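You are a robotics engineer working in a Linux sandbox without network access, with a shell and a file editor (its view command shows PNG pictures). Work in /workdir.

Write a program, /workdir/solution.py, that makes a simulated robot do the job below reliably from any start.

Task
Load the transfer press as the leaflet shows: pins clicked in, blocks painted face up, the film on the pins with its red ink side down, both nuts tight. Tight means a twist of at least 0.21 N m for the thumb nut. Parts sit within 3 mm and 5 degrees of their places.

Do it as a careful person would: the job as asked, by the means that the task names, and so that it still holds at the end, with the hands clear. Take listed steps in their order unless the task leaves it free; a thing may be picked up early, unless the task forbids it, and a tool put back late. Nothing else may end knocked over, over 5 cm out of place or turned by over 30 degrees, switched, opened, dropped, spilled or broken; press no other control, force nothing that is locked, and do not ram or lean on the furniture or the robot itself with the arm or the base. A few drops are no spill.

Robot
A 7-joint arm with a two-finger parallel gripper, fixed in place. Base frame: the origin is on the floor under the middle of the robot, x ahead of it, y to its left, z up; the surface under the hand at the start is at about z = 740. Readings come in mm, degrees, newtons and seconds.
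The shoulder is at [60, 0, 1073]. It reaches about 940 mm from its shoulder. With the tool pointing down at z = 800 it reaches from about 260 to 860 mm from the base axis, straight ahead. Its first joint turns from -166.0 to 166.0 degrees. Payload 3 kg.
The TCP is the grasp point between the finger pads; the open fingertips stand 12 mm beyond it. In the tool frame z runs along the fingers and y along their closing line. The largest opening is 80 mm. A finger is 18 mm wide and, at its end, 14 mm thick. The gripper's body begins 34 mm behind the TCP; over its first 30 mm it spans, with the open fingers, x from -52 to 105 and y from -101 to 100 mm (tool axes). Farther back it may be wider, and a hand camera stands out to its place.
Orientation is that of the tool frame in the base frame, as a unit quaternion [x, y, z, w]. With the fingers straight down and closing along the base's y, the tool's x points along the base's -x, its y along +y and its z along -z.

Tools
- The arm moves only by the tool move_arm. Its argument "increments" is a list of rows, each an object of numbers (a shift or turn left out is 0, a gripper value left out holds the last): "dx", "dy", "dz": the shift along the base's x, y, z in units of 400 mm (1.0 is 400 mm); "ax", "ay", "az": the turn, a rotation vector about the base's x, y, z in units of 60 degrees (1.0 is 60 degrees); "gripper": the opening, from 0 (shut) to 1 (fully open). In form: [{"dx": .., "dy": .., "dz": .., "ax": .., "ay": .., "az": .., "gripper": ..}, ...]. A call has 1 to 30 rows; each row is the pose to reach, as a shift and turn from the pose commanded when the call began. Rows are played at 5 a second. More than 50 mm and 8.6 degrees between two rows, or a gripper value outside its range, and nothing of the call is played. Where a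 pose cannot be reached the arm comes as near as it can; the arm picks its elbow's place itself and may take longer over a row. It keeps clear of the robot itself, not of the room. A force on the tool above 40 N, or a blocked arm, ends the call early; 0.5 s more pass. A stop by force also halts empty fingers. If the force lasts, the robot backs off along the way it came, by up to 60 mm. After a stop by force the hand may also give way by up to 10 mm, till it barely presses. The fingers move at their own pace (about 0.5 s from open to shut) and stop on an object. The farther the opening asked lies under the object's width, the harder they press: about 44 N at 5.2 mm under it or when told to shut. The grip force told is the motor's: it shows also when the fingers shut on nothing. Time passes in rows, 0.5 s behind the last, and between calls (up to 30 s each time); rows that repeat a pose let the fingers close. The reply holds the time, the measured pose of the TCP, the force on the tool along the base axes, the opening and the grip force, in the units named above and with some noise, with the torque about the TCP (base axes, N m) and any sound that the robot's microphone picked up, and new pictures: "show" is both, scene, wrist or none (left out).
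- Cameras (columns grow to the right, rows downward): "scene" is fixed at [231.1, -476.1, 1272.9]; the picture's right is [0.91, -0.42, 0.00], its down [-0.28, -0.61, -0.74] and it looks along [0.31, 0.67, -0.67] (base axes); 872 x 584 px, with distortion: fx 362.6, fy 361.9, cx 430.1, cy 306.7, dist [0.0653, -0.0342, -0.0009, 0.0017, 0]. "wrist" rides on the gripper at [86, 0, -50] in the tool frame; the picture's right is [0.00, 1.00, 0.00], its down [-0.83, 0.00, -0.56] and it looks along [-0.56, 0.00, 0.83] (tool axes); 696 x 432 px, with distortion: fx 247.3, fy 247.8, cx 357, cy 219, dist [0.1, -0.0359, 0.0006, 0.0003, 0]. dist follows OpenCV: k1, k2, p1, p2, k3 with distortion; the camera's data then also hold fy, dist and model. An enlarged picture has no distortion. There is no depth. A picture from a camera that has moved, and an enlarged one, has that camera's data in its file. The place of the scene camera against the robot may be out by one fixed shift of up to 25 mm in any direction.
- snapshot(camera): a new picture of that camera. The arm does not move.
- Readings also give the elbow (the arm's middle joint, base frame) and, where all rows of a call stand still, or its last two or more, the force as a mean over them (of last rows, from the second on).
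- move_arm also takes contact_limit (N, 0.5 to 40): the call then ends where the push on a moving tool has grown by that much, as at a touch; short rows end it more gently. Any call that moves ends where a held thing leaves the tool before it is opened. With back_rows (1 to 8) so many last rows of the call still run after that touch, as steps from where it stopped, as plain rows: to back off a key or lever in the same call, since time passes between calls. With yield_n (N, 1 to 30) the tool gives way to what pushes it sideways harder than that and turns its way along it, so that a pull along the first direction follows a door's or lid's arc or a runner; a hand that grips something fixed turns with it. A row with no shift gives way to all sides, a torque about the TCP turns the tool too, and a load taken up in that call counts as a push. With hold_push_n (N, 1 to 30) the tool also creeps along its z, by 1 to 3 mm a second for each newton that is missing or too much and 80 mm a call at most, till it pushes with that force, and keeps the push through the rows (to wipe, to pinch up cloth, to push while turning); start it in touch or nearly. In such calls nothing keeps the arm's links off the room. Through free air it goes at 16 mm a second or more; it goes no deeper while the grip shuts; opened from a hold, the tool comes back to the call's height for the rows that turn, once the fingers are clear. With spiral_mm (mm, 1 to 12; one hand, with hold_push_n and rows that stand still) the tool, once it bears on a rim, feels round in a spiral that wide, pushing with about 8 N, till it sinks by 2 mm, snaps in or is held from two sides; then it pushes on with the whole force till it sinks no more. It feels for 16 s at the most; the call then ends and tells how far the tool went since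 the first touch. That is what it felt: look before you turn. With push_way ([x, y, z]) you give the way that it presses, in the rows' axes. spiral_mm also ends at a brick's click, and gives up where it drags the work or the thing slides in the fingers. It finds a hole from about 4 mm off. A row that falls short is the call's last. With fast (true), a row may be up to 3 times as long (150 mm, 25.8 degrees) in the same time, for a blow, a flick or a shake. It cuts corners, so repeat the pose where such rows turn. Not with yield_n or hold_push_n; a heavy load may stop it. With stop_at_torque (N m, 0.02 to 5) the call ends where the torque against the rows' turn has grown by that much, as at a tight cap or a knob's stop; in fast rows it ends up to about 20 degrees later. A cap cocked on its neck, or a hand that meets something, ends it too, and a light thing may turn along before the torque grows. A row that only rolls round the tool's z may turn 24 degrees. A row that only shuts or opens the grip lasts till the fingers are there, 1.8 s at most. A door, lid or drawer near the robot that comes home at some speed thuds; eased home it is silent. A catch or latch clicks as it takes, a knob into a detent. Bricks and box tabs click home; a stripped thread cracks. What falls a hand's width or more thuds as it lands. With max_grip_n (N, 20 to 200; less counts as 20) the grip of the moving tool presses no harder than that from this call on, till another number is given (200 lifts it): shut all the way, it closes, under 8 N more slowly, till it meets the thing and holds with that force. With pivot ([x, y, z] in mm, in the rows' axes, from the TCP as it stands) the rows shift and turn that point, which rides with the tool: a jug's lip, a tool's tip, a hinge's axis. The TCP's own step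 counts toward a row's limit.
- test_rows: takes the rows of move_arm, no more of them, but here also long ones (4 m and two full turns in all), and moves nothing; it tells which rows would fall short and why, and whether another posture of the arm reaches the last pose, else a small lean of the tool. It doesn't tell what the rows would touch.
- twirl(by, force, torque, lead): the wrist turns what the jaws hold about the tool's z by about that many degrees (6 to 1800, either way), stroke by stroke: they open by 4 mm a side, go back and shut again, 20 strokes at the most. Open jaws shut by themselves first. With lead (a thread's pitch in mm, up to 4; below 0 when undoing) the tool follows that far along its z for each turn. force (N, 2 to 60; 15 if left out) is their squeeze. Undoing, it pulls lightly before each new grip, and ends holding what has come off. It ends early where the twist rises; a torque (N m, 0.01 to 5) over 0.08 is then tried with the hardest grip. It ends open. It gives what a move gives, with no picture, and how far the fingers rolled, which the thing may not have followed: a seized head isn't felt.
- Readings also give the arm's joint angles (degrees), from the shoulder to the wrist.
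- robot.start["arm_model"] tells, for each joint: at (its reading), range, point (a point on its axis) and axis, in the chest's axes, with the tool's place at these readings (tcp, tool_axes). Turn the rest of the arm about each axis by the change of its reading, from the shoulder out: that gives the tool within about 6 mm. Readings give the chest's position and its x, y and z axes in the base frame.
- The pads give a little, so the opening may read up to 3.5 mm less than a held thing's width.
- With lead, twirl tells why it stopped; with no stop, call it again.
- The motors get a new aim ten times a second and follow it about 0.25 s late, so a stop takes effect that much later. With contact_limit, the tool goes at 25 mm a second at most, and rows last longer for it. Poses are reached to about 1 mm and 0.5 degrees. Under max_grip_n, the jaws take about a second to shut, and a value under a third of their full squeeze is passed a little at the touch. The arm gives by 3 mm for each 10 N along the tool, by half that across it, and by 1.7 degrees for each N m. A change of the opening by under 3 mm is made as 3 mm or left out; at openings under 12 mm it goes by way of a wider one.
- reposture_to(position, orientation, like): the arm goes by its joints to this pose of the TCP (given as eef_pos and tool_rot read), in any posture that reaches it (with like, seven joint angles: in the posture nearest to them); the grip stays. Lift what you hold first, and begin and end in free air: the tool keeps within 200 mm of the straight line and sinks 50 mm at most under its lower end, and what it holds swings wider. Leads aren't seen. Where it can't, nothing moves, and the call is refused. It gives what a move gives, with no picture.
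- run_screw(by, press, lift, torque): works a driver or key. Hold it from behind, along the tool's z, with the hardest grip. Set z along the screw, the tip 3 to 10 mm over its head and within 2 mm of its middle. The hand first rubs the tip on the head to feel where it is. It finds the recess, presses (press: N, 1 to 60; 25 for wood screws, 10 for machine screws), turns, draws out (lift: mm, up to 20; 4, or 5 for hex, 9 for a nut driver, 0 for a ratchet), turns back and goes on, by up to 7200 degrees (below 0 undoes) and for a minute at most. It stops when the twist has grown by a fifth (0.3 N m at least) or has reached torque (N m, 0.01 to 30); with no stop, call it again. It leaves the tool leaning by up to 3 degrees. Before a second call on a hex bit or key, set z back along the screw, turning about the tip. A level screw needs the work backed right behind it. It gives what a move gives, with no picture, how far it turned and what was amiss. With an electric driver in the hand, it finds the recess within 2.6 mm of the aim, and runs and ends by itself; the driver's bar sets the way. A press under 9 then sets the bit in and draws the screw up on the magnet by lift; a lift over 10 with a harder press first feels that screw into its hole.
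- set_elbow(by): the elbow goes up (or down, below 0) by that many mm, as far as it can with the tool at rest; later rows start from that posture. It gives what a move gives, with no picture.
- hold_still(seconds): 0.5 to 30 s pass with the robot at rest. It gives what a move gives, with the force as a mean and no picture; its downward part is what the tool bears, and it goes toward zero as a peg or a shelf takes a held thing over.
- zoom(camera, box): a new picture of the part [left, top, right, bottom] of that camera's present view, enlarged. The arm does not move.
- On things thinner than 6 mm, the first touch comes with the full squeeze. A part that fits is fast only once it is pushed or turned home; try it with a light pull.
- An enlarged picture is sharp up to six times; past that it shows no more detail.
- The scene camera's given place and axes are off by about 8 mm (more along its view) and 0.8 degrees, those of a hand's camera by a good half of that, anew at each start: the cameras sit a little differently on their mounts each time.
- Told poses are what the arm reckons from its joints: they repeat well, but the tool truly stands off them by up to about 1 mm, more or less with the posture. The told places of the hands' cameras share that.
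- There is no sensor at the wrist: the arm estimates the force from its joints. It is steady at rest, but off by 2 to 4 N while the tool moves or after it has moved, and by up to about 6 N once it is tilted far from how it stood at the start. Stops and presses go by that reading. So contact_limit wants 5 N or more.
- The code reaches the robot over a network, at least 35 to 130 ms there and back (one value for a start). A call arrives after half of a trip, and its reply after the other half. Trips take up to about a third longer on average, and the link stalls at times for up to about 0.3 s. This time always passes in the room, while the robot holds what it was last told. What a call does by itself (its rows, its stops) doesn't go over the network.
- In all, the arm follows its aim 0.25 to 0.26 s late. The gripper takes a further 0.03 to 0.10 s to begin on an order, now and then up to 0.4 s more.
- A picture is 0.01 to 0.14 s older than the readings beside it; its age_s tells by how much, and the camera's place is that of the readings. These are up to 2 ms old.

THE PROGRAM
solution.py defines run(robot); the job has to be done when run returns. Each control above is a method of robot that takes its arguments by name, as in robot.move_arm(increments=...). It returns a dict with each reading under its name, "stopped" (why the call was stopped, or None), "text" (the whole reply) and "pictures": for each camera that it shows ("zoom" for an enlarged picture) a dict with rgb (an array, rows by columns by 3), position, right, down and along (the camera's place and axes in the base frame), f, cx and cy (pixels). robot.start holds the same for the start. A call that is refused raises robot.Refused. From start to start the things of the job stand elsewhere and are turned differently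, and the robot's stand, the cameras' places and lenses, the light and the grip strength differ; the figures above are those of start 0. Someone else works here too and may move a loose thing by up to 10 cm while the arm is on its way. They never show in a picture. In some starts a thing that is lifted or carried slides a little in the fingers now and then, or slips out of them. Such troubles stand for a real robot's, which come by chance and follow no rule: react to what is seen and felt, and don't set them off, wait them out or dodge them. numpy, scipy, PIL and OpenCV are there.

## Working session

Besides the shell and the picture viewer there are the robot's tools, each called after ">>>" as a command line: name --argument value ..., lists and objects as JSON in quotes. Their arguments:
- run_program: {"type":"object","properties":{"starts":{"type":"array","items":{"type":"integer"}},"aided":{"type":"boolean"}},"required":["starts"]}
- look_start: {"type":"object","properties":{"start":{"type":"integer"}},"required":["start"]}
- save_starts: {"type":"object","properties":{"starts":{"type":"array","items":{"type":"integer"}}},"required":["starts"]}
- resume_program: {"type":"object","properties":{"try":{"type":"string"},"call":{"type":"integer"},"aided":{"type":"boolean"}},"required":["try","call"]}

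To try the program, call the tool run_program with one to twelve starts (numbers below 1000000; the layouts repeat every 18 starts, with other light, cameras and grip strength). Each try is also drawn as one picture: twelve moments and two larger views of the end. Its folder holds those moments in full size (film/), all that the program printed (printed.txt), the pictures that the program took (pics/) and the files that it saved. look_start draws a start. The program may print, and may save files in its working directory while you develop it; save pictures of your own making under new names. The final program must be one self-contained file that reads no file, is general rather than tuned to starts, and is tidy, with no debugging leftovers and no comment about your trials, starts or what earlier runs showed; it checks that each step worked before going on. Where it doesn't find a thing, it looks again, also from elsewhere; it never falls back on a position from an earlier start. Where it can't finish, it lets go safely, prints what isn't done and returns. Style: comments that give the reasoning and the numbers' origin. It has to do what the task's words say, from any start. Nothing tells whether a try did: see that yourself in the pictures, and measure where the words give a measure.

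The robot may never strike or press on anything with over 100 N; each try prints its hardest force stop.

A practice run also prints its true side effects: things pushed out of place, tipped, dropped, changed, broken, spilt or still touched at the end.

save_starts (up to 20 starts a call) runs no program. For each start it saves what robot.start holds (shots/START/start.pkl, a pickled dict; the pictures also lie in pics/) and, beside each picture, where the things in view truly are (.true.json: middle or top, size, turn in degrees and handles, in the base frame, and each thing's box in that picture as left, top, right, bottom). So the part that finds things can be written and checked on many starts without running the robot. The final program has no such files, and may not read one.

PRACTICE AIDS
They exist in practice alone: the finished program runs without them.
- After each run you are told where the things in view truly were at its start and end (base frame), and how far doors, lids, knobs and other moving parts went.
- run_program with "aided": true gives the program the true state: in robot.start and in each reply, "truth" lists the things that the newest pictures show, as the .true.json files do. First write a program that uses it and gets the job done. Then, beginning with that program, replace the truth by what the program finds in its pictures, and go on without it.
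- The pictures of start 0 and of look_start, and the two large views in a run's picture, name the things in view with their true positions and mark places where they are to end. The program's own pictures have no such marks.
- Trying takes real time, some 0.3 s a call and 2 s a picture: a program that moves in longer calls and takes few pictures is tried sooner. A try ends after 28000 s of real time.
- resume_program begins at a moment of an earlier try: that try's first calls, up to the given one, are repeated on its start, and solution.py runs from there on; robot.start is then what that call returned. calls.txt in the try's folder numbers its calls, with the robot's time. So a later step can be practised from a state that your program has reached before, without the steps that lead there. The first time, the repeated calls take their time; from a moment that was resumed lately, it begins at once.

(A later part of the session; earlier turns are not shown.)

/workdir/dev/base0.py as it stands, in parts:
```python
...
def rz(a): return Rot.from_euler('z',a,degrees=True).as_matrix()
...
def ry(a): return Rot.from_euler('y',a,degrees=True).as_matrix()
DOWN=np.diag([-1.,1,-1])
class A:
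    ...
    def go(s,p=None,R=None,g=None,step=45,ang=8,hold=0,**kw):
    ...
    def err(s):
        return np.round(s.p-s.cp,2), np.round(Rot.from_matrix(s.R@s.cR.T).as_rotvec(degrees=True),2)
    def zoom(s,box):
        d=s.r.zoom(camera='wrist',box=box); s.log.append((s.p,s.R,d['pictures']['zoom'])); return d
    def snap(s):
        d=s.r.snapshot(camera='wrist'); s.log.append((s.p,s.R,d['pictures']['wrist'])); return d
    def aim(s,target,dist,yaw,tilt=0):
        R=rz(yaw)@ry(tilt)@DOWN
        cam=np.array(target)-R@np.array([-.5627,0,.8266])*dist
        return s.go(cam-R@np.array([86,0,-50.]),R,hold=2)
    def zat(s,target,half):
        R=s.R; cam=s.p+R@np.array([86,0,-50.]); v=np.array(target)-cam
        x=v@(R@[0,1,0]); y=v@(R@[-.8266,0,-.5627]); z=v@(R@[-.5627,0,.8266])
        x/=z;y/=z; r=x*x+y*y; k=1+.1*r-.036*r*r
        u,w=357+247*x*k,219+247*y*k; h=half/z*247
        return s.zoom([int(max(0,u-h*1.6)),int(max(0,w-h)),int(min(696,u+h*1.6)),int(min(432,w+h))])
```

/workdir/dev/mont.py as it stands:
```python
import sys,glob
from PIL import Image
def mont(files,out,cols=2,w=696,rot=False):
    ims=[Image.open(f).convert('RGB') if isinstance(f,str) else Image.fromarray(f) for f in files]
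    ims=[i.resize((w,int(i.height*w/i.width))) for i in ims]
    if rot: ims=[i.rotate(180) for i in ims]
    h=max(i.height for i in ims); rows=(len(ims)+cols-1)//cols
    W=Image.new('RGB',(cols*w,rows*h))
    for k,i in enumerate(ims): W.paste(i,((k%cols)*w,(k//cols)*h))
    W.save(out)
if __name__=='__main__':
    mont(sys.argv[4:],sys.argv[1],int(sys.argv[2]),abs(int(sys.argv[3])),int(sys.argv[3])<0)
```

>>> run_program --starts '[0]' --aided true

```text
start 0: the program ran to its end; ended at 48 s after 46 calls; force stops 0; side effects: none; picture: runs/004_start0/film.png
truly, at the start (base frame, mm): white painting block middle [476.0, 147.0, 749.0], turned -49.0 degrees; yellow painting block middle [686.0, 73.0, 749.0], turned 126.0 degrees; blue painting block middle [560.0, 72.0, 749.0], turned -131.0 degrees; pressure collar middle [337.0, 309.0, 761.0], turned 133.0 degrees; pressure collar middle [221.0, 318.0, 745.0], turned -65.0 degrees; mounted film middle [384.0, 467.0, 823.0], turned -42.0 degrees; press platen middle [757.0, 2.0, 761.0], turned 50.0 degrees; register pin middle [251.0, 442.0, 747.0], turned -149.0 degrees; thumb nut middle [312.0, 248.0, 748.0], turned -166.0 degrees; register pin middle [198.0, 409.0, 747.0], turned -131.0 degrees; thumb nut middle [467.0, 207.0, 748.0], turned -62.0 degrees; fittings board middle [314.0, 356.0, 748.0], turned -44.0 degrees; film holder middle [383.0, 465.0, 756.0], turned -42.0 degrees; transfer press middle [569.0, 257.0, 789.0], turned -45.0 degrees; leaflet middle [687.0, 376.0, 873.0], turned -45.0 degrees
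truly, at the end (base frame, mm): white painting block middle [476.0, 147.0, 749.0], turned -49.0 degrees; yellow painting block middle [686.0, 73.0, 749.0], turned 126.0 degrees; blue painting block middle [560.0, 72.0, 749.0], turned -131.0 degrees; pressure collar middle [337.0, 309.0, 761.0], turned 133.0 degrees; pressure collar middle [221.0, 318.0, 745.0], turned -65.0 degrees; mounted film middle [384.0, 467.0, 823.0], turned -42.0 degrees; press platen middle [757.0, 2.0, 761.0], turned 50.0 degrees; register pin middle [251.0, 442.0, 747.0], turned -149.0 degrees; thumb nut middle [312.0, 248.0, 748.0], turned -166.0 degrees; register pin middle [198.0, 409.0, 747.0], turned -131.0 degrees; thumb nut middle [467.0, 207.0, 748.0], turned -62.0 degrees; film holder middle [383.0, 465.0, 756.0], turned -42.0 degrees; fittings board middle [314.0, 356.0, 748.0], turned -44.0 degrees; leaflet middle [687.0, 376.0, 873.0], turned -45.0 degrees; transfer press middle [569.0, 257.0, 789.0], turned -45.0 degrees
truly, parts that move: brown mailer left inner wall turns from 90 (shut) to 0 (open) degrees: -0 at the start, -0 to -0 on the way, -0 at the end; brown mailer left wall top turns from 90 (shut) to 0 (open) degrees: -0 at the start, -0 to -0 on the way, -0 at the end; brown mailer left outer wall turns from 90 (shut) to 0 (open) degrees: -0 at the start, -0 to -0 on the way, -0 at the end
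```

```bash
cd /workdir; F=(runs/004_start0/pics/*zoom.png); python3 dev/mont.py /tmp/a.png 2 -696 ${F[@]:0:6}; python3 dev/mont.py /tmp/b.png 2 -696 ${F[@]:6:4};  python3 dev/mont.py /tmp/c.png 2 -696 ${F[@]:10:6}; cat runs/004_start0/printed.txt
```

```text
(no output)
```

View /tmp/a.png

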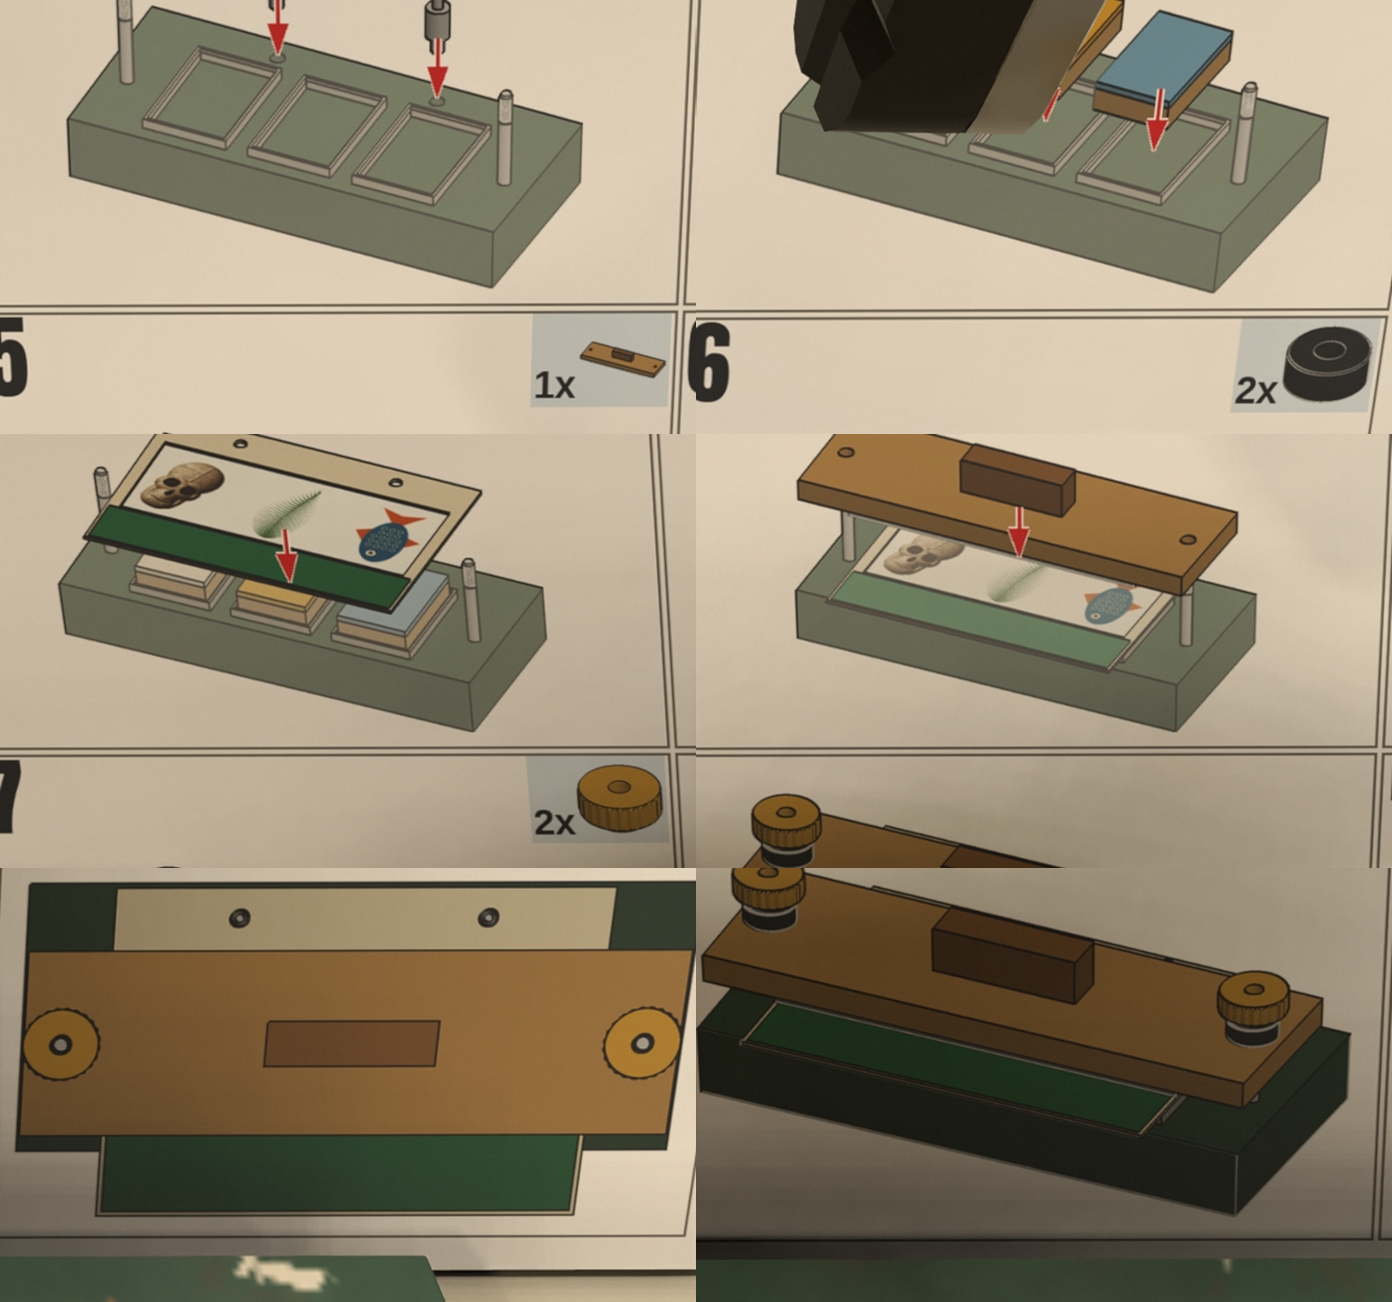

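View /tmp/b.png

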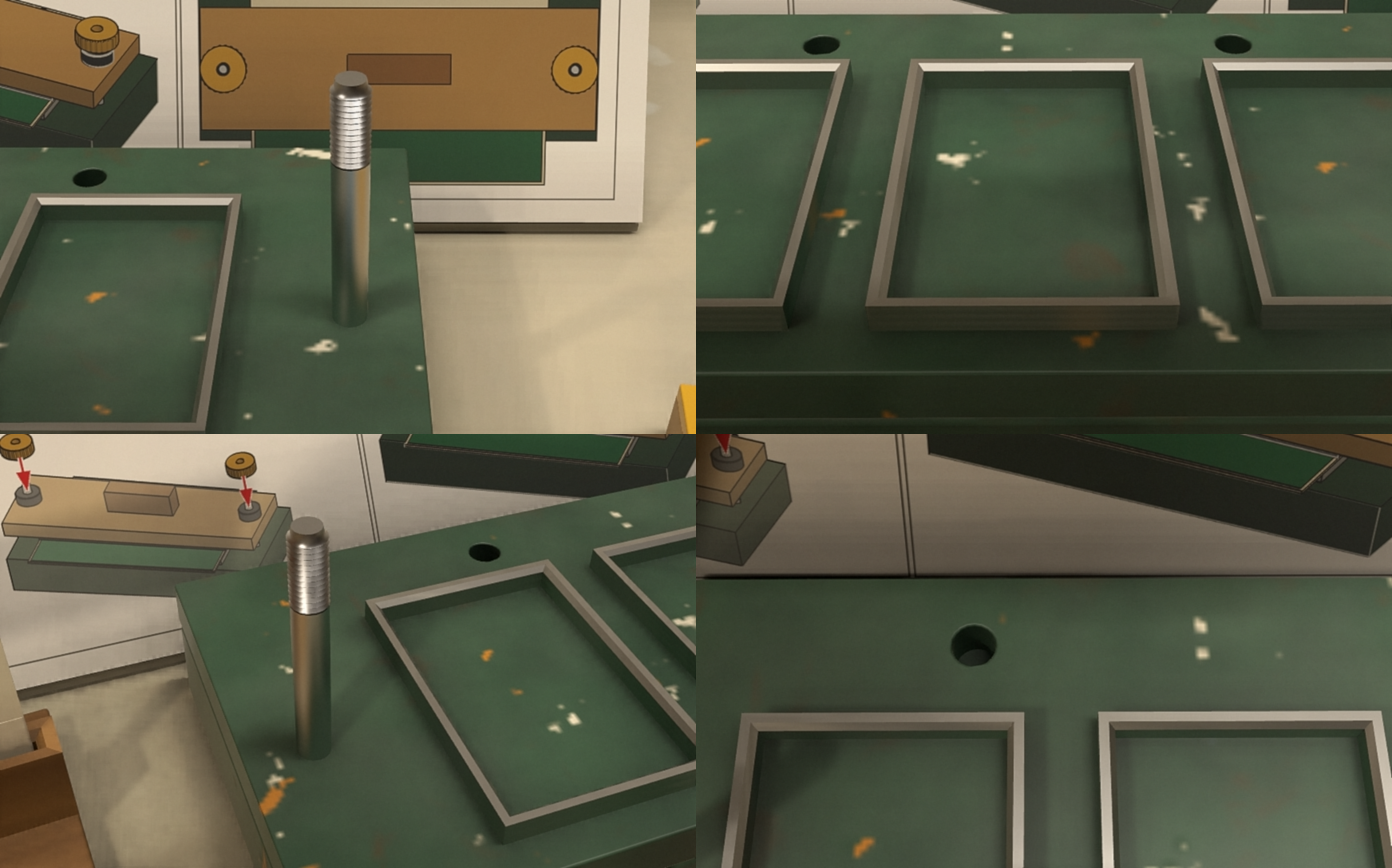

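View /tmp/c.png

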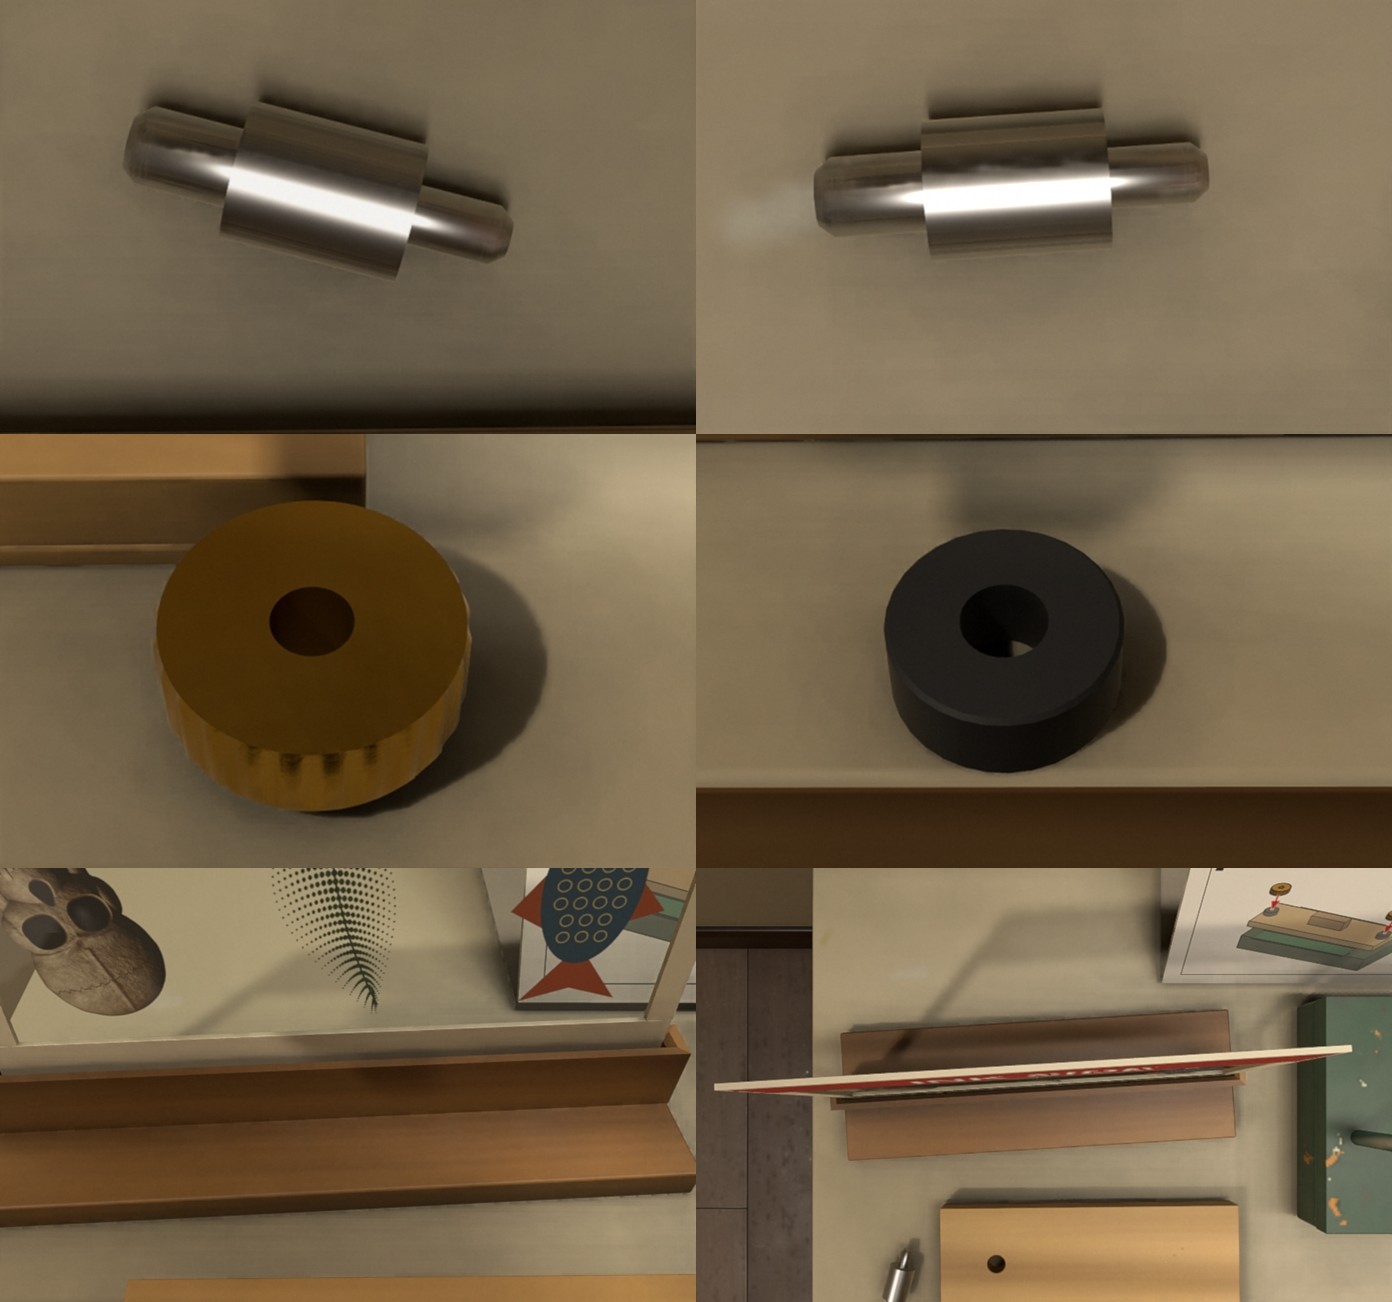

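```bash
cd /workdir; cat dev/base0.py > solution.py; cat >> solution.py <<'EOF'
def run(robot):
    a=A(robot)
    c=robot.start['pictures']['scene']
    tg=np.array([480,-150,1050.])
    v=tg-c['position']; v/=np.linalg.norm(v)
    a.go([380,329,1100]); a.go([480,-150,1100])
    log=[]
    for k,g in ((0,80),(90,80),(180,20),(-90,20)):
        # view along tool +-y or +-x
        z=np.array([0,0,-1.]); z=z-v*(z@v); z/=np.linalg.norm(z)
        R=np.c_[np.cross(v,z),v,z]@rz(-k)
        if k==-90: a.go(None,np.c_[np.cross(v,z),v,z]@rz(-60))
        a.go(tg+R[:,2]*70,R,g=g,hold=3); print(a.err(),a.d['joint angles'])
        u=c['cx']+c['f']*(v@c['right'])/(v@c['along']); w=c['cy']+c['f']*(v@c['down'])/(v@c['along'])
        d=robot.zoom(camera='scene',box=[int(u-150),int(w-120),int(u+150),int(w+80)])
        log.append((a.p,a.R,d['pictures']['zoom']))
    pickle.dump(log,open('log.pkl','wb'))
EOF
python3 - <<'EOF'
import json
for s in range(18):
    t=json.load(open(f'/workdir/shots/{s}/pics/000_scene.true.json'))['things']+json.load(open(f'/workdir/shots/{s}/pics/000_wrist.true.json'))['things']
    print(s,sorted({(x['name'][:9],x['tilt'],x['centre'][2]) for x in t if x['tilt'] not in (0,) and x['name'] not in('register pin',)}), {x['name'] for x in t if 'mailer' in x['name'] or 'stamp' in x['name']})
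EOF
```

```text
0 [('mounted f', 92, 823.0)] set()
1 [('mounted f', 92, 823.0)] set()
2 [('mounted f', 92, 823.0), ('pressure ', 90, 752.0)] set()
3 [('mounted f', 92, 823.0), ('pressure ', 180, 745.0), ('thumb nut', 40, 752.0)] set()
4 [('mounted f', 92, 823.0)] set()
5 [('mounted f', 92, 823.0)] set()
6 [('mounted f', 92, 823.0), ('thumb nut', 38, 752.0)] set()
7 [('mounted f', 92, 823.0)] set()
8 [('mounted f', 92, 823.0)] set()
9 [('mounted f', 92, 823.0), ('pressure ', 90, 752.0)] set()
10 [('mounted f', 92, 823.0), ('thumb nut', 35, 752.0)] set()
11 [('mounted f', 92, 823.0)] set()
12 [('mounted f', 92, 823.0), ('thumb nut', 36, 752.0)] set()
13 [('mounted f', 92, 823.0)] set()
14 [('mounted f', 92, 823.0)] set()
15 [('mounted f', 92, 823.0)] set()
16 [('mounted f', 92, 823.0), ('thumb nut', 35, 752.0)] set()
17 [('mounted f', 92, 823.0), ('thumb nut', 90, 755.0)] set()
```

>>> run_program --starts '[0]'

```text
start 0: the program ran to its end; ended at 26 s after 11 calls; force stops 0; side effects: none; picture: runs/005_start0/film.png
truly, at the start (base frame, mm): white painting block middle [476.0, 147.0, 749.0], turned -49.0 degrees; yellow painting block middle [686.0, 73.0, 749.0], turned 126.0 degrees; blue painting block middle [560.0, 72.0, 749.0], turned -131.0 degrees; pressure collar middle [337.0, 309.0, 761.0], turned 133.0 degrees; pressure collar middle [221.0, 318.0, 745.0], turned -65.0 degrees; mounted film middle [384.0, 467.0, 823.0], turned -42.0 degrees; press platen middle [757.0, 2.0, 761.0], turned 50.0 degrees; register pin middle [251.0, 442.0, 747.0], turned -149.0 degrees; thumb nut middle [312.0, 248.0, 748.0], turned -166.0 degrees; register pin middle [198.0, 409.0, 747.0], turned -131.0 degrees; thumb nut middle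 [467.0, 207.0, 748.0], turned -62.0 degrees; fittings board middle [314.0, 356.0, 748.0], turned -44.0 degrees; film holder middle [383.0, 465.0, 756.0], turned -42.0 degrees; transfer press middle [569.0, 257.0, 789.0], turned -45.0 degrees; leaflet middle [687.0, 376.0, 873.0], turned -45.0 degrees
truly, at the end (base frame, mm): white painting block middle [476.0, 147.0, 749.0], turned -49.0 degrees; yellow painting block middle [686.0, 73.0, 749.0], turned 126.0 degrees; blue painting block middle [560.0, 72.0, 749.0], turned -131.0 degrees; pressure collar middle [337.0, 309.0, 761.0], turned 133.0 degrees; pressure collar middle [221.0, 318.0, 745.0], turned -65.0 degrees; mounted film middle [384.0, 467.0, 823.0], turned -42.0 degrees; press platen middle [757.0, 2.0, 761.0], turned 50.0 degrees; register pin middle [251.0, 442.0, 747.0], turned -149.0 degrees; thumb nut middle [312.0, 248.0, 748.0], turned -166.0 degrees; register pin middle [198.0, 409.0, 747.0], turned -131.0 degrees; thumb nut middle [467.0, 207.0, 748.0], turned -62.0 degrees; brown mailer left front ear middle [803.0, -183.0, 741.0], turned to -0.0 degrees (shut 90.0, open 0.0); brown mailer left inner wall middle [807.0, -75.0, 741.0], turned to -0.0 degrees (shut 90.0, open 0.0)
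truly, parts that move: brown mailer left front ear turns from 90 (shut) to 0 (open) degrees: -0 at the start, -0 to -0 on the way, -0 at the end; brown mailer left inner wall turns from 90 (shut) to 0 (open) degrees: -0 at the start, -0 to -0 on the way, -0 at the end
(array([ 0.58, -0.03,  0.21]), array([-0.04,  0.13, -0.1 ])) [15.8, -6.7, -29.8, 137.9, -32.7, 64.6, 42.5]
(array([ 0.18,  0.07, -0.19]), array([0.01, 0.06, 0.05])) [18.4, -7.0, -32.4, 138.1, -33.1, 64.6, -47.1]
(array([-0.12,  0.27,  0.11]), array([-0.03, -0.2 ,  0.08])) [25.8, -7.8, -39.6, 138.1, -34.3, 65.1, -136.0]
(array([-0.42,  0.17, -0.19]), array([-0.24, -0.19,  0.14])) [-98.9, -46.9, 81.3, 139.4, 21.5, 59.2, 90.2]
```

```bash
cd /workdir; cat runs/005_start0/printed.txt; cat > /tmp/h.py <<'EOF'
import pickle,numpy as np,cv2,sys
sys.path.insert(0,'dev'); from mont import mont
L=pickle.load(open('runs/005_start0/log.pkl','rb'))
ims=[]
for k,(p,R,c) in enumerate(L):
    s=2.5
    U,V=np.meshgrid(np.arange(-140,140,1/s),np.arange(-200,30,1/s))
    ax=0 if k%2==0 else 1
    P=p+U[...,None]*R[:,ax]+V[...,None]*R[:,2]-c['position']
    z=P@c['along']; u=c['cx']+c['f']*(P@c['right'])/z; v=c['cy']+c['f']*(P@c['down'])/z
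    im=cv2.remap(c['rgb'],u.astype('f4'),v.astype('f4'),cv2.INTER_LINEAR)
    im=(255*(im/255.)**.6).astype('u1')
    for x in range(-140,140,20):
        cv2.line(im,(int((x+140)*s),0),(int((x+140)*s),600),(0,255,255),1); cv2.putText(im,str(x),(int((x+140)*s),12),0,.4,(255,255,0))
    for y in range(-200,30,20):
        cv2.line(im,(0,int((y+200)*s)),(700,int((y+200)*s)),(0,255,255),1); cv2.putText(im,str(y),(0,int((y+200)*s)),0,.4,(255,255,0))
    ims.append(im)
mont(ims,'/tmp/a.png',2,700)
EOF
python3 /tmp/h.py
```

```text
(array([ 0.58, -0.03,  0.21]), array([-0.04,  0.13, -0.1 ])) [15.8, -6.7, -29.8, 137.9, -32.7, 64.6, 42.5]
(array([ 0.18,  0.07, -0.19]), array([0.01, 0.06, 0.05])) [18.4, -7.0, -32.4, 138.1, -33.1, 64.6, -47.1]
(array([-0.12,  0.27,  0.11]), array([-0.03, -0.2 ,  0.08])) [25.8, -7.8, -39.6, 138.1, -34.3, 65.1, -136.0]
(array([-0.42,  0.17, -0.19]), array([-0.24, -0.19,  0.14])) [-98.9, -46.9, 81.3, 139.4, 21.5, 59.2, 90.2]
```

View /tmp/a.png

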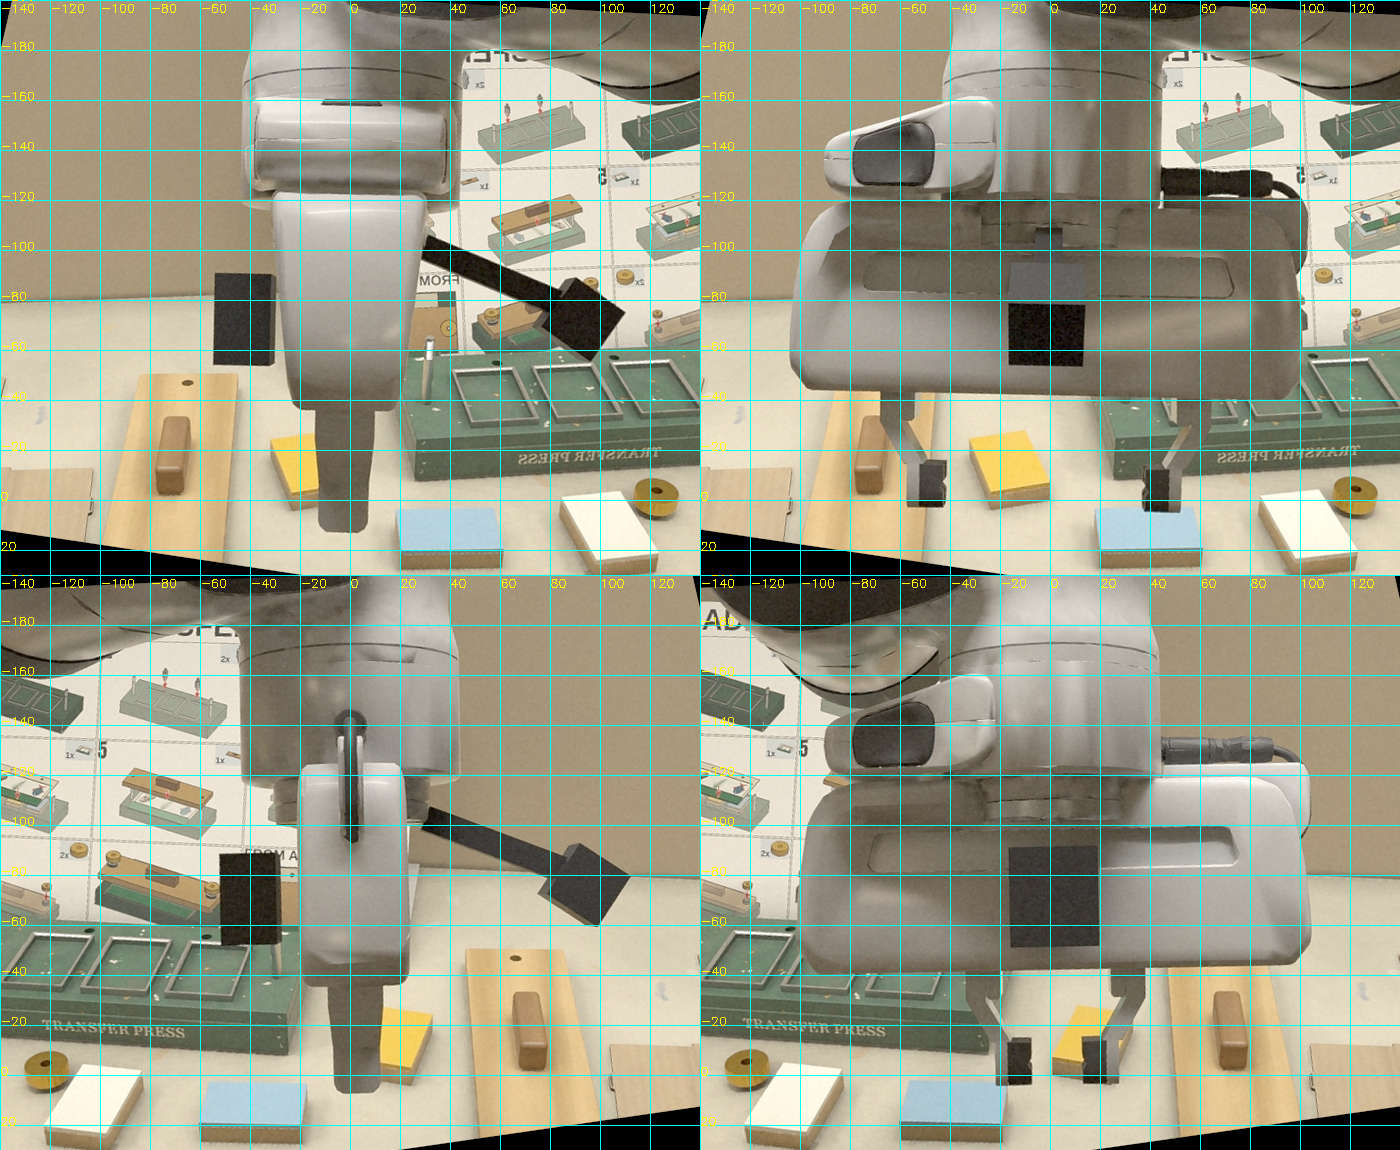

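```bash
cd /workdir
python3 - <<'EOF'
import pickle,numpy as np
from scipy.spatial.transform import Rotation as Rot
np.set_printoptions(precision=4,suppress=True,linewidth=200)
for s in range(18):
    d=pickle.load(open(f'/workdir/shots/{s}/start.pkl','rb')); c=d['pictures']['wrist']; m=d['arm_model']
    R=np.array(m['tool_axes']).T
    print(s,(R.T@(c['position']-d['eef_pos'])).round(1),R.T@c['along'],R.T@c['right'],c['f'],c['fy'],c['cx'],c['cy'],c['dist'],c['rgb'].shape[:2],d['pictures']['scene']['rgb'].shape[:2],d['width'],m['range'][6])
EOF
cat dev/base0.py > solution.py; cat >> solution.py <<'EOF'
def run(robot):
    a=A(robot)
    a.go(a.p+[0,0,1150-a.p[2]])
    az=np.degrees(np.arctan2(a.p[1],a.p[0]-60))
    a.go(None,rz(az)@ry(20)@DOWN,hold=2); d=a.snap()
    T={t['name']:t for t in d['truth']+robot.start['truth']}
    print({k:(v['centre'],v['yaw']) for k,v in T.items() if k in('transfer press','leaflet','press platen')})
    P=np.array(T['transfer press']['centre']); yaw=T['transfer press']['yaw']; P[2]=740
    W=lambda x,y,z: P+rz(yaw)@np.array([x,y,z])
    a.aim(W(100,180,200),300,yaw+90,-15)
    a.zat(W(135,72+215*.55,215*.95),50)
    pickle.dump(a.log,open('log.pkl','wb'))
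EOF
```

```text
0 [ 86.1  -0.2 -50.4] [-0.5624  0.0003  0.8268] [ 0.0004  1.     -0.    ] 247.3 247.8 357.0 219.0 [ 0.1    -0.0359  0.0006  0.0003  0.    ] (432, 696) (584, 872) 80.1 [-209.0, 119.0]
1 [ 86.8   0.2 -50.6] [-0.5619  0.0003  0.8272] [ 0.0001  1.     -0.0002] 247.3 247.8 357.0 219.0 [ 0.1    -0.0359  0.0006  0.0003  0.    ] (432, 696) (584, 872) 80.0 [-209.0, 119.0]
2 [ 86.2  -0.1 -50.9] [-0.5628  0.0005  0.8265] [ 0.0008  1.     -0.0002] 247.3 247.8 357.0 219.0 [ 0.1    -0.0359  0.0006  0.0003  0.    ] (432, 696) (584, 872) 80.0 [-209.0, 119.0]
3 [ 86.   -0.3 -50.9] [-0.5629  0.0009  0.8266] [ 0.0012  1.     -0.0003] 247.3 247.8 357.0 219.0 [ 0.1    -0.0359  0.0006  0.0003  0.    ] (432, 696) (584, 872) 80.2 [-209.0, 119.0]
4 [ 86.1   0.  -50.7] [-0.5628 -0.0008  0.8265] [0.0004 1.     0.0012] 247.3 247.8 357.0 219.0 [ 0.1    -0.0359  0.0006  0.0003  0.    ] (432, 696) (584, 872) 80.1 [-209.0, 119.0]
5 [ 86.3   0.1 -50.5] [-0.5628  0.0001  0.8266] [-0.0009  1.     -0.0008] 247.3 247.8 357.0 219.0 [ 0.1    -0.0359  0.0006  0.0003  0.    ] (432, 696) (584, 872) 80.1 [-209.0, 119.0]
6 [ 86.4  -0.4 -50.6] [-0.5629  0.0007  0.8265] [ 0.0013  1.     -0.    ] 247.3 247.8 357.0 219.0 [ 0.1    -0.0359  0.0006  0.0003  0.    ] (432, 696) (584, 872) 80.0 [-209.0, 119.0]
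7 [ 85.8  -0.2 -50.9] [-0.5619 -0.0009  0.8273] [-0.002   1.     -0.0002] 247.3 247.8 357.0 219.0 [ 0.1    -0.0359  0.0006  0.0003  0.    ] (432, 696) (584, 872) 80.0 [-209.0, 119.0]
8 [ 86.5  -0.4 -50.6] [-0.5625  0.0007  0.8268] [-0.      1.     -0.0008] 247.3 247.8 357.0 219.0 [ 0.1    -0.0359  0.0006  0.0003  0.    ] (432, 696) (584, 872) 80.0 [-209.0, 119.0]
9 [ 86.1  -0.2 -50.7] [-0.5631  0.0001  0.8265] [-0.0006  1.     -0.0006] 247.3 247.8 357.0 219.0 [ 0.1    -0.0359  0.0006  0.0003  0.    ] (432, 696) (584, 872) 80.0 [-209.0, 119.0]
10 [ 86.1   0.5 -50.7] [-0.5629  0.0005  0.8266] [ 0.0002  1.     -0.0005] 247.3 247.8 357.0 219.0 [ 0.1    -0.0359  0.0006  0.0003  0.    ] (432, 696) (584, 872) 80.0 [-209.0, 119.0]
11 [ 86.2  -0.1 -50.7] [-0.5624  0.0004  0.8269] [0.0009 1.     0.0001] 247.3 247.8 357.0 219.0 [ 0.1    -0.0359  0.0006  0.0003  0.    ] (432, 696) (584, 872) 80.0 [-209.0, 119.0]
12 [ 86.2   0.2 -50.8] [-0.5619  0.0007  0.8272] [ 0.      1.     -0.0009] 247.3 247.8 357.0 219.0 [ 0.1    -0.0359  0.0006  0.0003  0.    ] (432, 696) (584, 872) 80.2 [-209.0, 119.0]
13 [ 86.5   0.4 -51. ] [-0.5628 -0.001   0.8266] [-0.0009  1.      0.0004] 247.3 247.8 357.0 219.0 [ 0.1    -0.0359  0.0006  0.0003  0.    ] (432, 696) (584, 872) 79.9 [-209.0, 119.0]
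14 [ 86.4  -0.2 -50.9] [-0.5631  0.0007  0.8264] [ 0.0001  1.     -0.0008] 247.3 247.8 357.0 219.0 [ 0.1    -0.0359  0.0006  0.0003  0.    ] (432, 696) (584, 872) 80.0 [-209.0, 119.0]
15 [ 86.    0.1 -51. ] [-0.563   0.      0.8265] [-0.0003  1.     -0.0003] 247.3 247.8 357.0 219.0 [ 0.1    -0.0359  0.0006  0.0003  0.    ] (432, 696) (584, 872) 80.0 [-209.0, 119.0]
16 [ 85.9  -0.4 -50.6] [-0.5632 -0.0003  0.8263] [0.0005 1.     0.0007] 247.3 247.8 357.0 219.0 [ 0.1    -0.0359  0.0006  0.0003  0.    ] (432, 696) (584, 872) 79.9 [-209.0, 119.0]
17 [ 86.4  -0.4 -50.8] [-0.5622  0.0003  0.827 ] [0.0011 1.     0.0005] 247.3 247.8 357.0 219.0 [ 0.1    -0.0359  0.0006  0.0003  0.    ] (432, 696) (584, 872) 80.0 [-209.0, 119.0]
```

>>> run_program --starts '[1,2,14]' --aided true

```text
start 1: the program ran to its end; ended at 7 s after 5 calls; force stops 0; side effects: none; picture: runs/006_start1/film.png
truly, at the start (base frame, mm): white painting block middle [502.0, 427.0, 749.0], turned -14.0 degrees; yellow painting block middle [397.0, 460.0, 749.0], turned -5.0 degrees; blue painting block middle [222.0, 405.0, 749.0], turned -3.0 degrees; pressure collar middle [16.0, 463.0, 761.0], turned -140.0 degrees; pressure collar middle [62.0, 438.0, 761.0], turned 163.0 degrees; mounted film middle [48.0, 603.0, 823.0], turned 0.0 degrees; press platen middle [622.0, 665.0, 761.0], turned 74.0 degrees; register pin middle [-48.0, 418.0, 747.0], turned 15.0 degrees; thumb nut middle [172.0, 483.0, 748.0], turned -68.0 degrees; register pin middle [-63.0, 489.0, 747.0], turned -124.0 degrees; thumb nut middle [294.0, 426.0, 748.0], turned 154.0 degrees; fittings board middle [73.0, 478.0, 748.0], turned 0.0 degrees; film holder middle [48.0, 600.0, 756.0],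 turned 0.0 degrees; transfer press middle [320.0, 584.0, 789.0], turned 0.0 degrees; leaflet middle [320.0, 752.0, 873.0], turned 0.0 degrees
truly, at the end (base frame, mm): blue painting block middle [222.0, 405.0, 749.0], turned -3.0 degrees; mounted film middle [48.0, 603.0, 823.0], turned 0.0 degrees; press platen middle [622.0, 665.0, 761.0], turned 74.0 degrees; thumb nut middle [172.0, 483.0, 748.0], turned -68.0 degrees; thumb nut middle [294.0, 426.0, 748.0], turned 154.0 degrees; leaflet middle [320.0, 752.0, 873.0], turned 0.0 degrees; transfer press middle [320.0, 584.0, 789.0], turned 0.0 degrees
{'press platen': ([622.0, 665.0, 761.0], 74.0), 'leaflet': ([320.0, 752.0, 873.0], 0.0), 'transfer press': ([320.0, 584.0, 789.0], 0.0)}

start 2: the program crashed; ended at 4 s after 3 calls; force stops 0; side effects: none; picture: runs/006_start2/film.png
truly, at the start (base frame, mm): white painting block middle [596.0, 114.0, 749.0], turned -43.0 degrees; yellow painting block middle [633.0, 17.0, 749.0], turned -133.0 degrees; blue painting block middle [529.0, 183.0, 749.0], turned -42.0 degrees; pressure collar middle [542.0, 98.0, 752.0], turned 109.0 degrees; pressure collar middle [370.0, 330.0, 761.0], turned -79.0 degrees; mounted film middle [499.0, 413.0, 823.0], turned -45.0 degrees; press platen middle [919.0, 62.0, 761.0], turned 42.0 degrees; register pin middle [513.0, 250.0, 747.0], turned 48.0 degrees; thumb nut middle [276.0, 373.0, 748.0], turned -129.0 degrees; register pin middle [455.0, 197.0, 747.0], turned 120.0 degrees; thumb nut middle [534.0, 496.0, 748.0], turned -122.0 degrees; fittings board middle [415.0, 331.0, 748.0], turned -44.0 degrees; film holder middle [497.0, 411.0, 756.0], turned -45.0 degrees
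truly, at the end (base frame, mm): white painting block middle [596.0, 114.0, 749.0], turned -43.0 degrees; yellow painting block middle [633.0, 17.0, 749.0], turned -133.0 degrees; blue painting block middle [529.0, 183.0, 749.0], turned -42.0 degrees; pressure collar middle [542.0, 98.0, 752.0], turned 109.0 degrees; pressure collar middle [370.0, 330.0, 761.0], turned -79.0 degrees; mounted film middle [499.0, 413.0, 823.0], turned -45.0 degrees; press platen middle [919.0, 62.0, 761.0], turned 42.0 degrees; register pin middle [513.0, 250.0, 747.0], turned 48.0 degrees; thumb nut middle [276.0, 373.0, 748.0], turned -129.0 degrees; register pin middle [455.0, 197.0, 747.0], turned 120.0 degrees; thumb nut middle [534.0, 496.0, 748.0], turned -122.0 degrees; fittings board middle [415.0, 331.0, 748.0], turned -44.0 degrees; film holder middle [497.0, 411.0, 756.0], turned -45.0 degrees
{'press platen': ([919.0, 62.0, 761.0], 42.0)}
Traceback (most recent call last):
  File "solution.py", line 54, in run
    P=np.array(T['transfer press']['centre']); yaw=T['transfer press']['yaw']; P[2]=740
               ~^^^^^^^^^^^^^^^^^^
KeyError: 'transfer press'

start 14: the program crashed; ended at 4 s after 3 calls; force stops 0; side effects: none; picture: runs/006_start14/film.png
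truly, at the start (base frame, mm): white painting block middle [338.0, 600.0, 749.0], turned 6.0 degrees; yellow painting block middle [480.0, 604.0, 749.0], turned -161.0 degrees; blue painting block middle [217.0, 559.0, 749.0], turned -170.0 degrees; pressure collar middle [200.0, 640.0, 745.0], turned 145.0 degrees; pressure collar middle [130.0, 557.0, 745.0], turned -30.0 degrees; mounted film middle [48.0, 753.0, 823.0], turned 0.0 degrees; press platen middle [616.0, 682.0, 761.0], turned 77.0 degrees; register pin middle [-68.0, 666.0, 747.0], turned 101.0 degrees; thumb nut middle [299.0, 583.0, 748.0], turned -72.0 degrees; register pin middle [85.0, 535.0, 747.0], turned 135.0 degrees; thumb nut middle [39.0, 664.0, 764.0], turned -118.0 degrees
truly, at the end (base frame, mm): white painting block middle [338.0, 600.0, 749.0], turned 6.0 degrees; yellow painting block middle [480.0, 604.0, 749.0], turned -161.0 degrees; blue painting block middle [217.0, 559.0, 749.0], turned -170.0 degrees; pressure collar middle [200.0, 640.0, 745.0], turned 145.0 degrees; pressure collar middle [130.0, 557.0, 745.0], turned -30.0 degrees; mounted film middle [48.0, 753.0, 823.0], turned 0.0 degrees; press platen middle [616.0, 682.0, 761.0], turned 77.0 degrees; register pin middle [-68.0, 666.0, 747.0], turned 101.0 degrees; thumb nut middle [299.0, 583.0, 748.0], turned -72.0 degrees; register pin middle [85.0, 535.0, 747.0], turned 135.0 degrees; thumb nut middle [39.0, 664.0, 764.0], turned -118.0 degrees
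{'press platen': ([616.0, 682.0, 761.0], 77.0)}
Traceback (most recent call last):
  File "solution.py", line 54, in run
    P=np.array(T['transfer press']['centre']); yaw=T['transfer press']['yaw']; P[2]=740
               ~^^^^^^^^^^^^^^^^^^
KeyError: 'transfer press'
```

```bash
cd /workdir; python3 dev/mont.py /tmp/a.png 2 696 runs/006_start{1,2,14}/pics/00[1-9]_wrist.png runs/006_start1/pics/*zoom.png; python3 - <<'EOF'
import sys; sys.path.insert(0,'/workdir/dev')
from mont import mont
import numpy as np
from PIL import Image
mont([f'/workdir/shots/{s}/pics/000_wrist.png' for s in range(18)],'/tmp/b.png',5,348)
EOF
```

```text
(no output)
```

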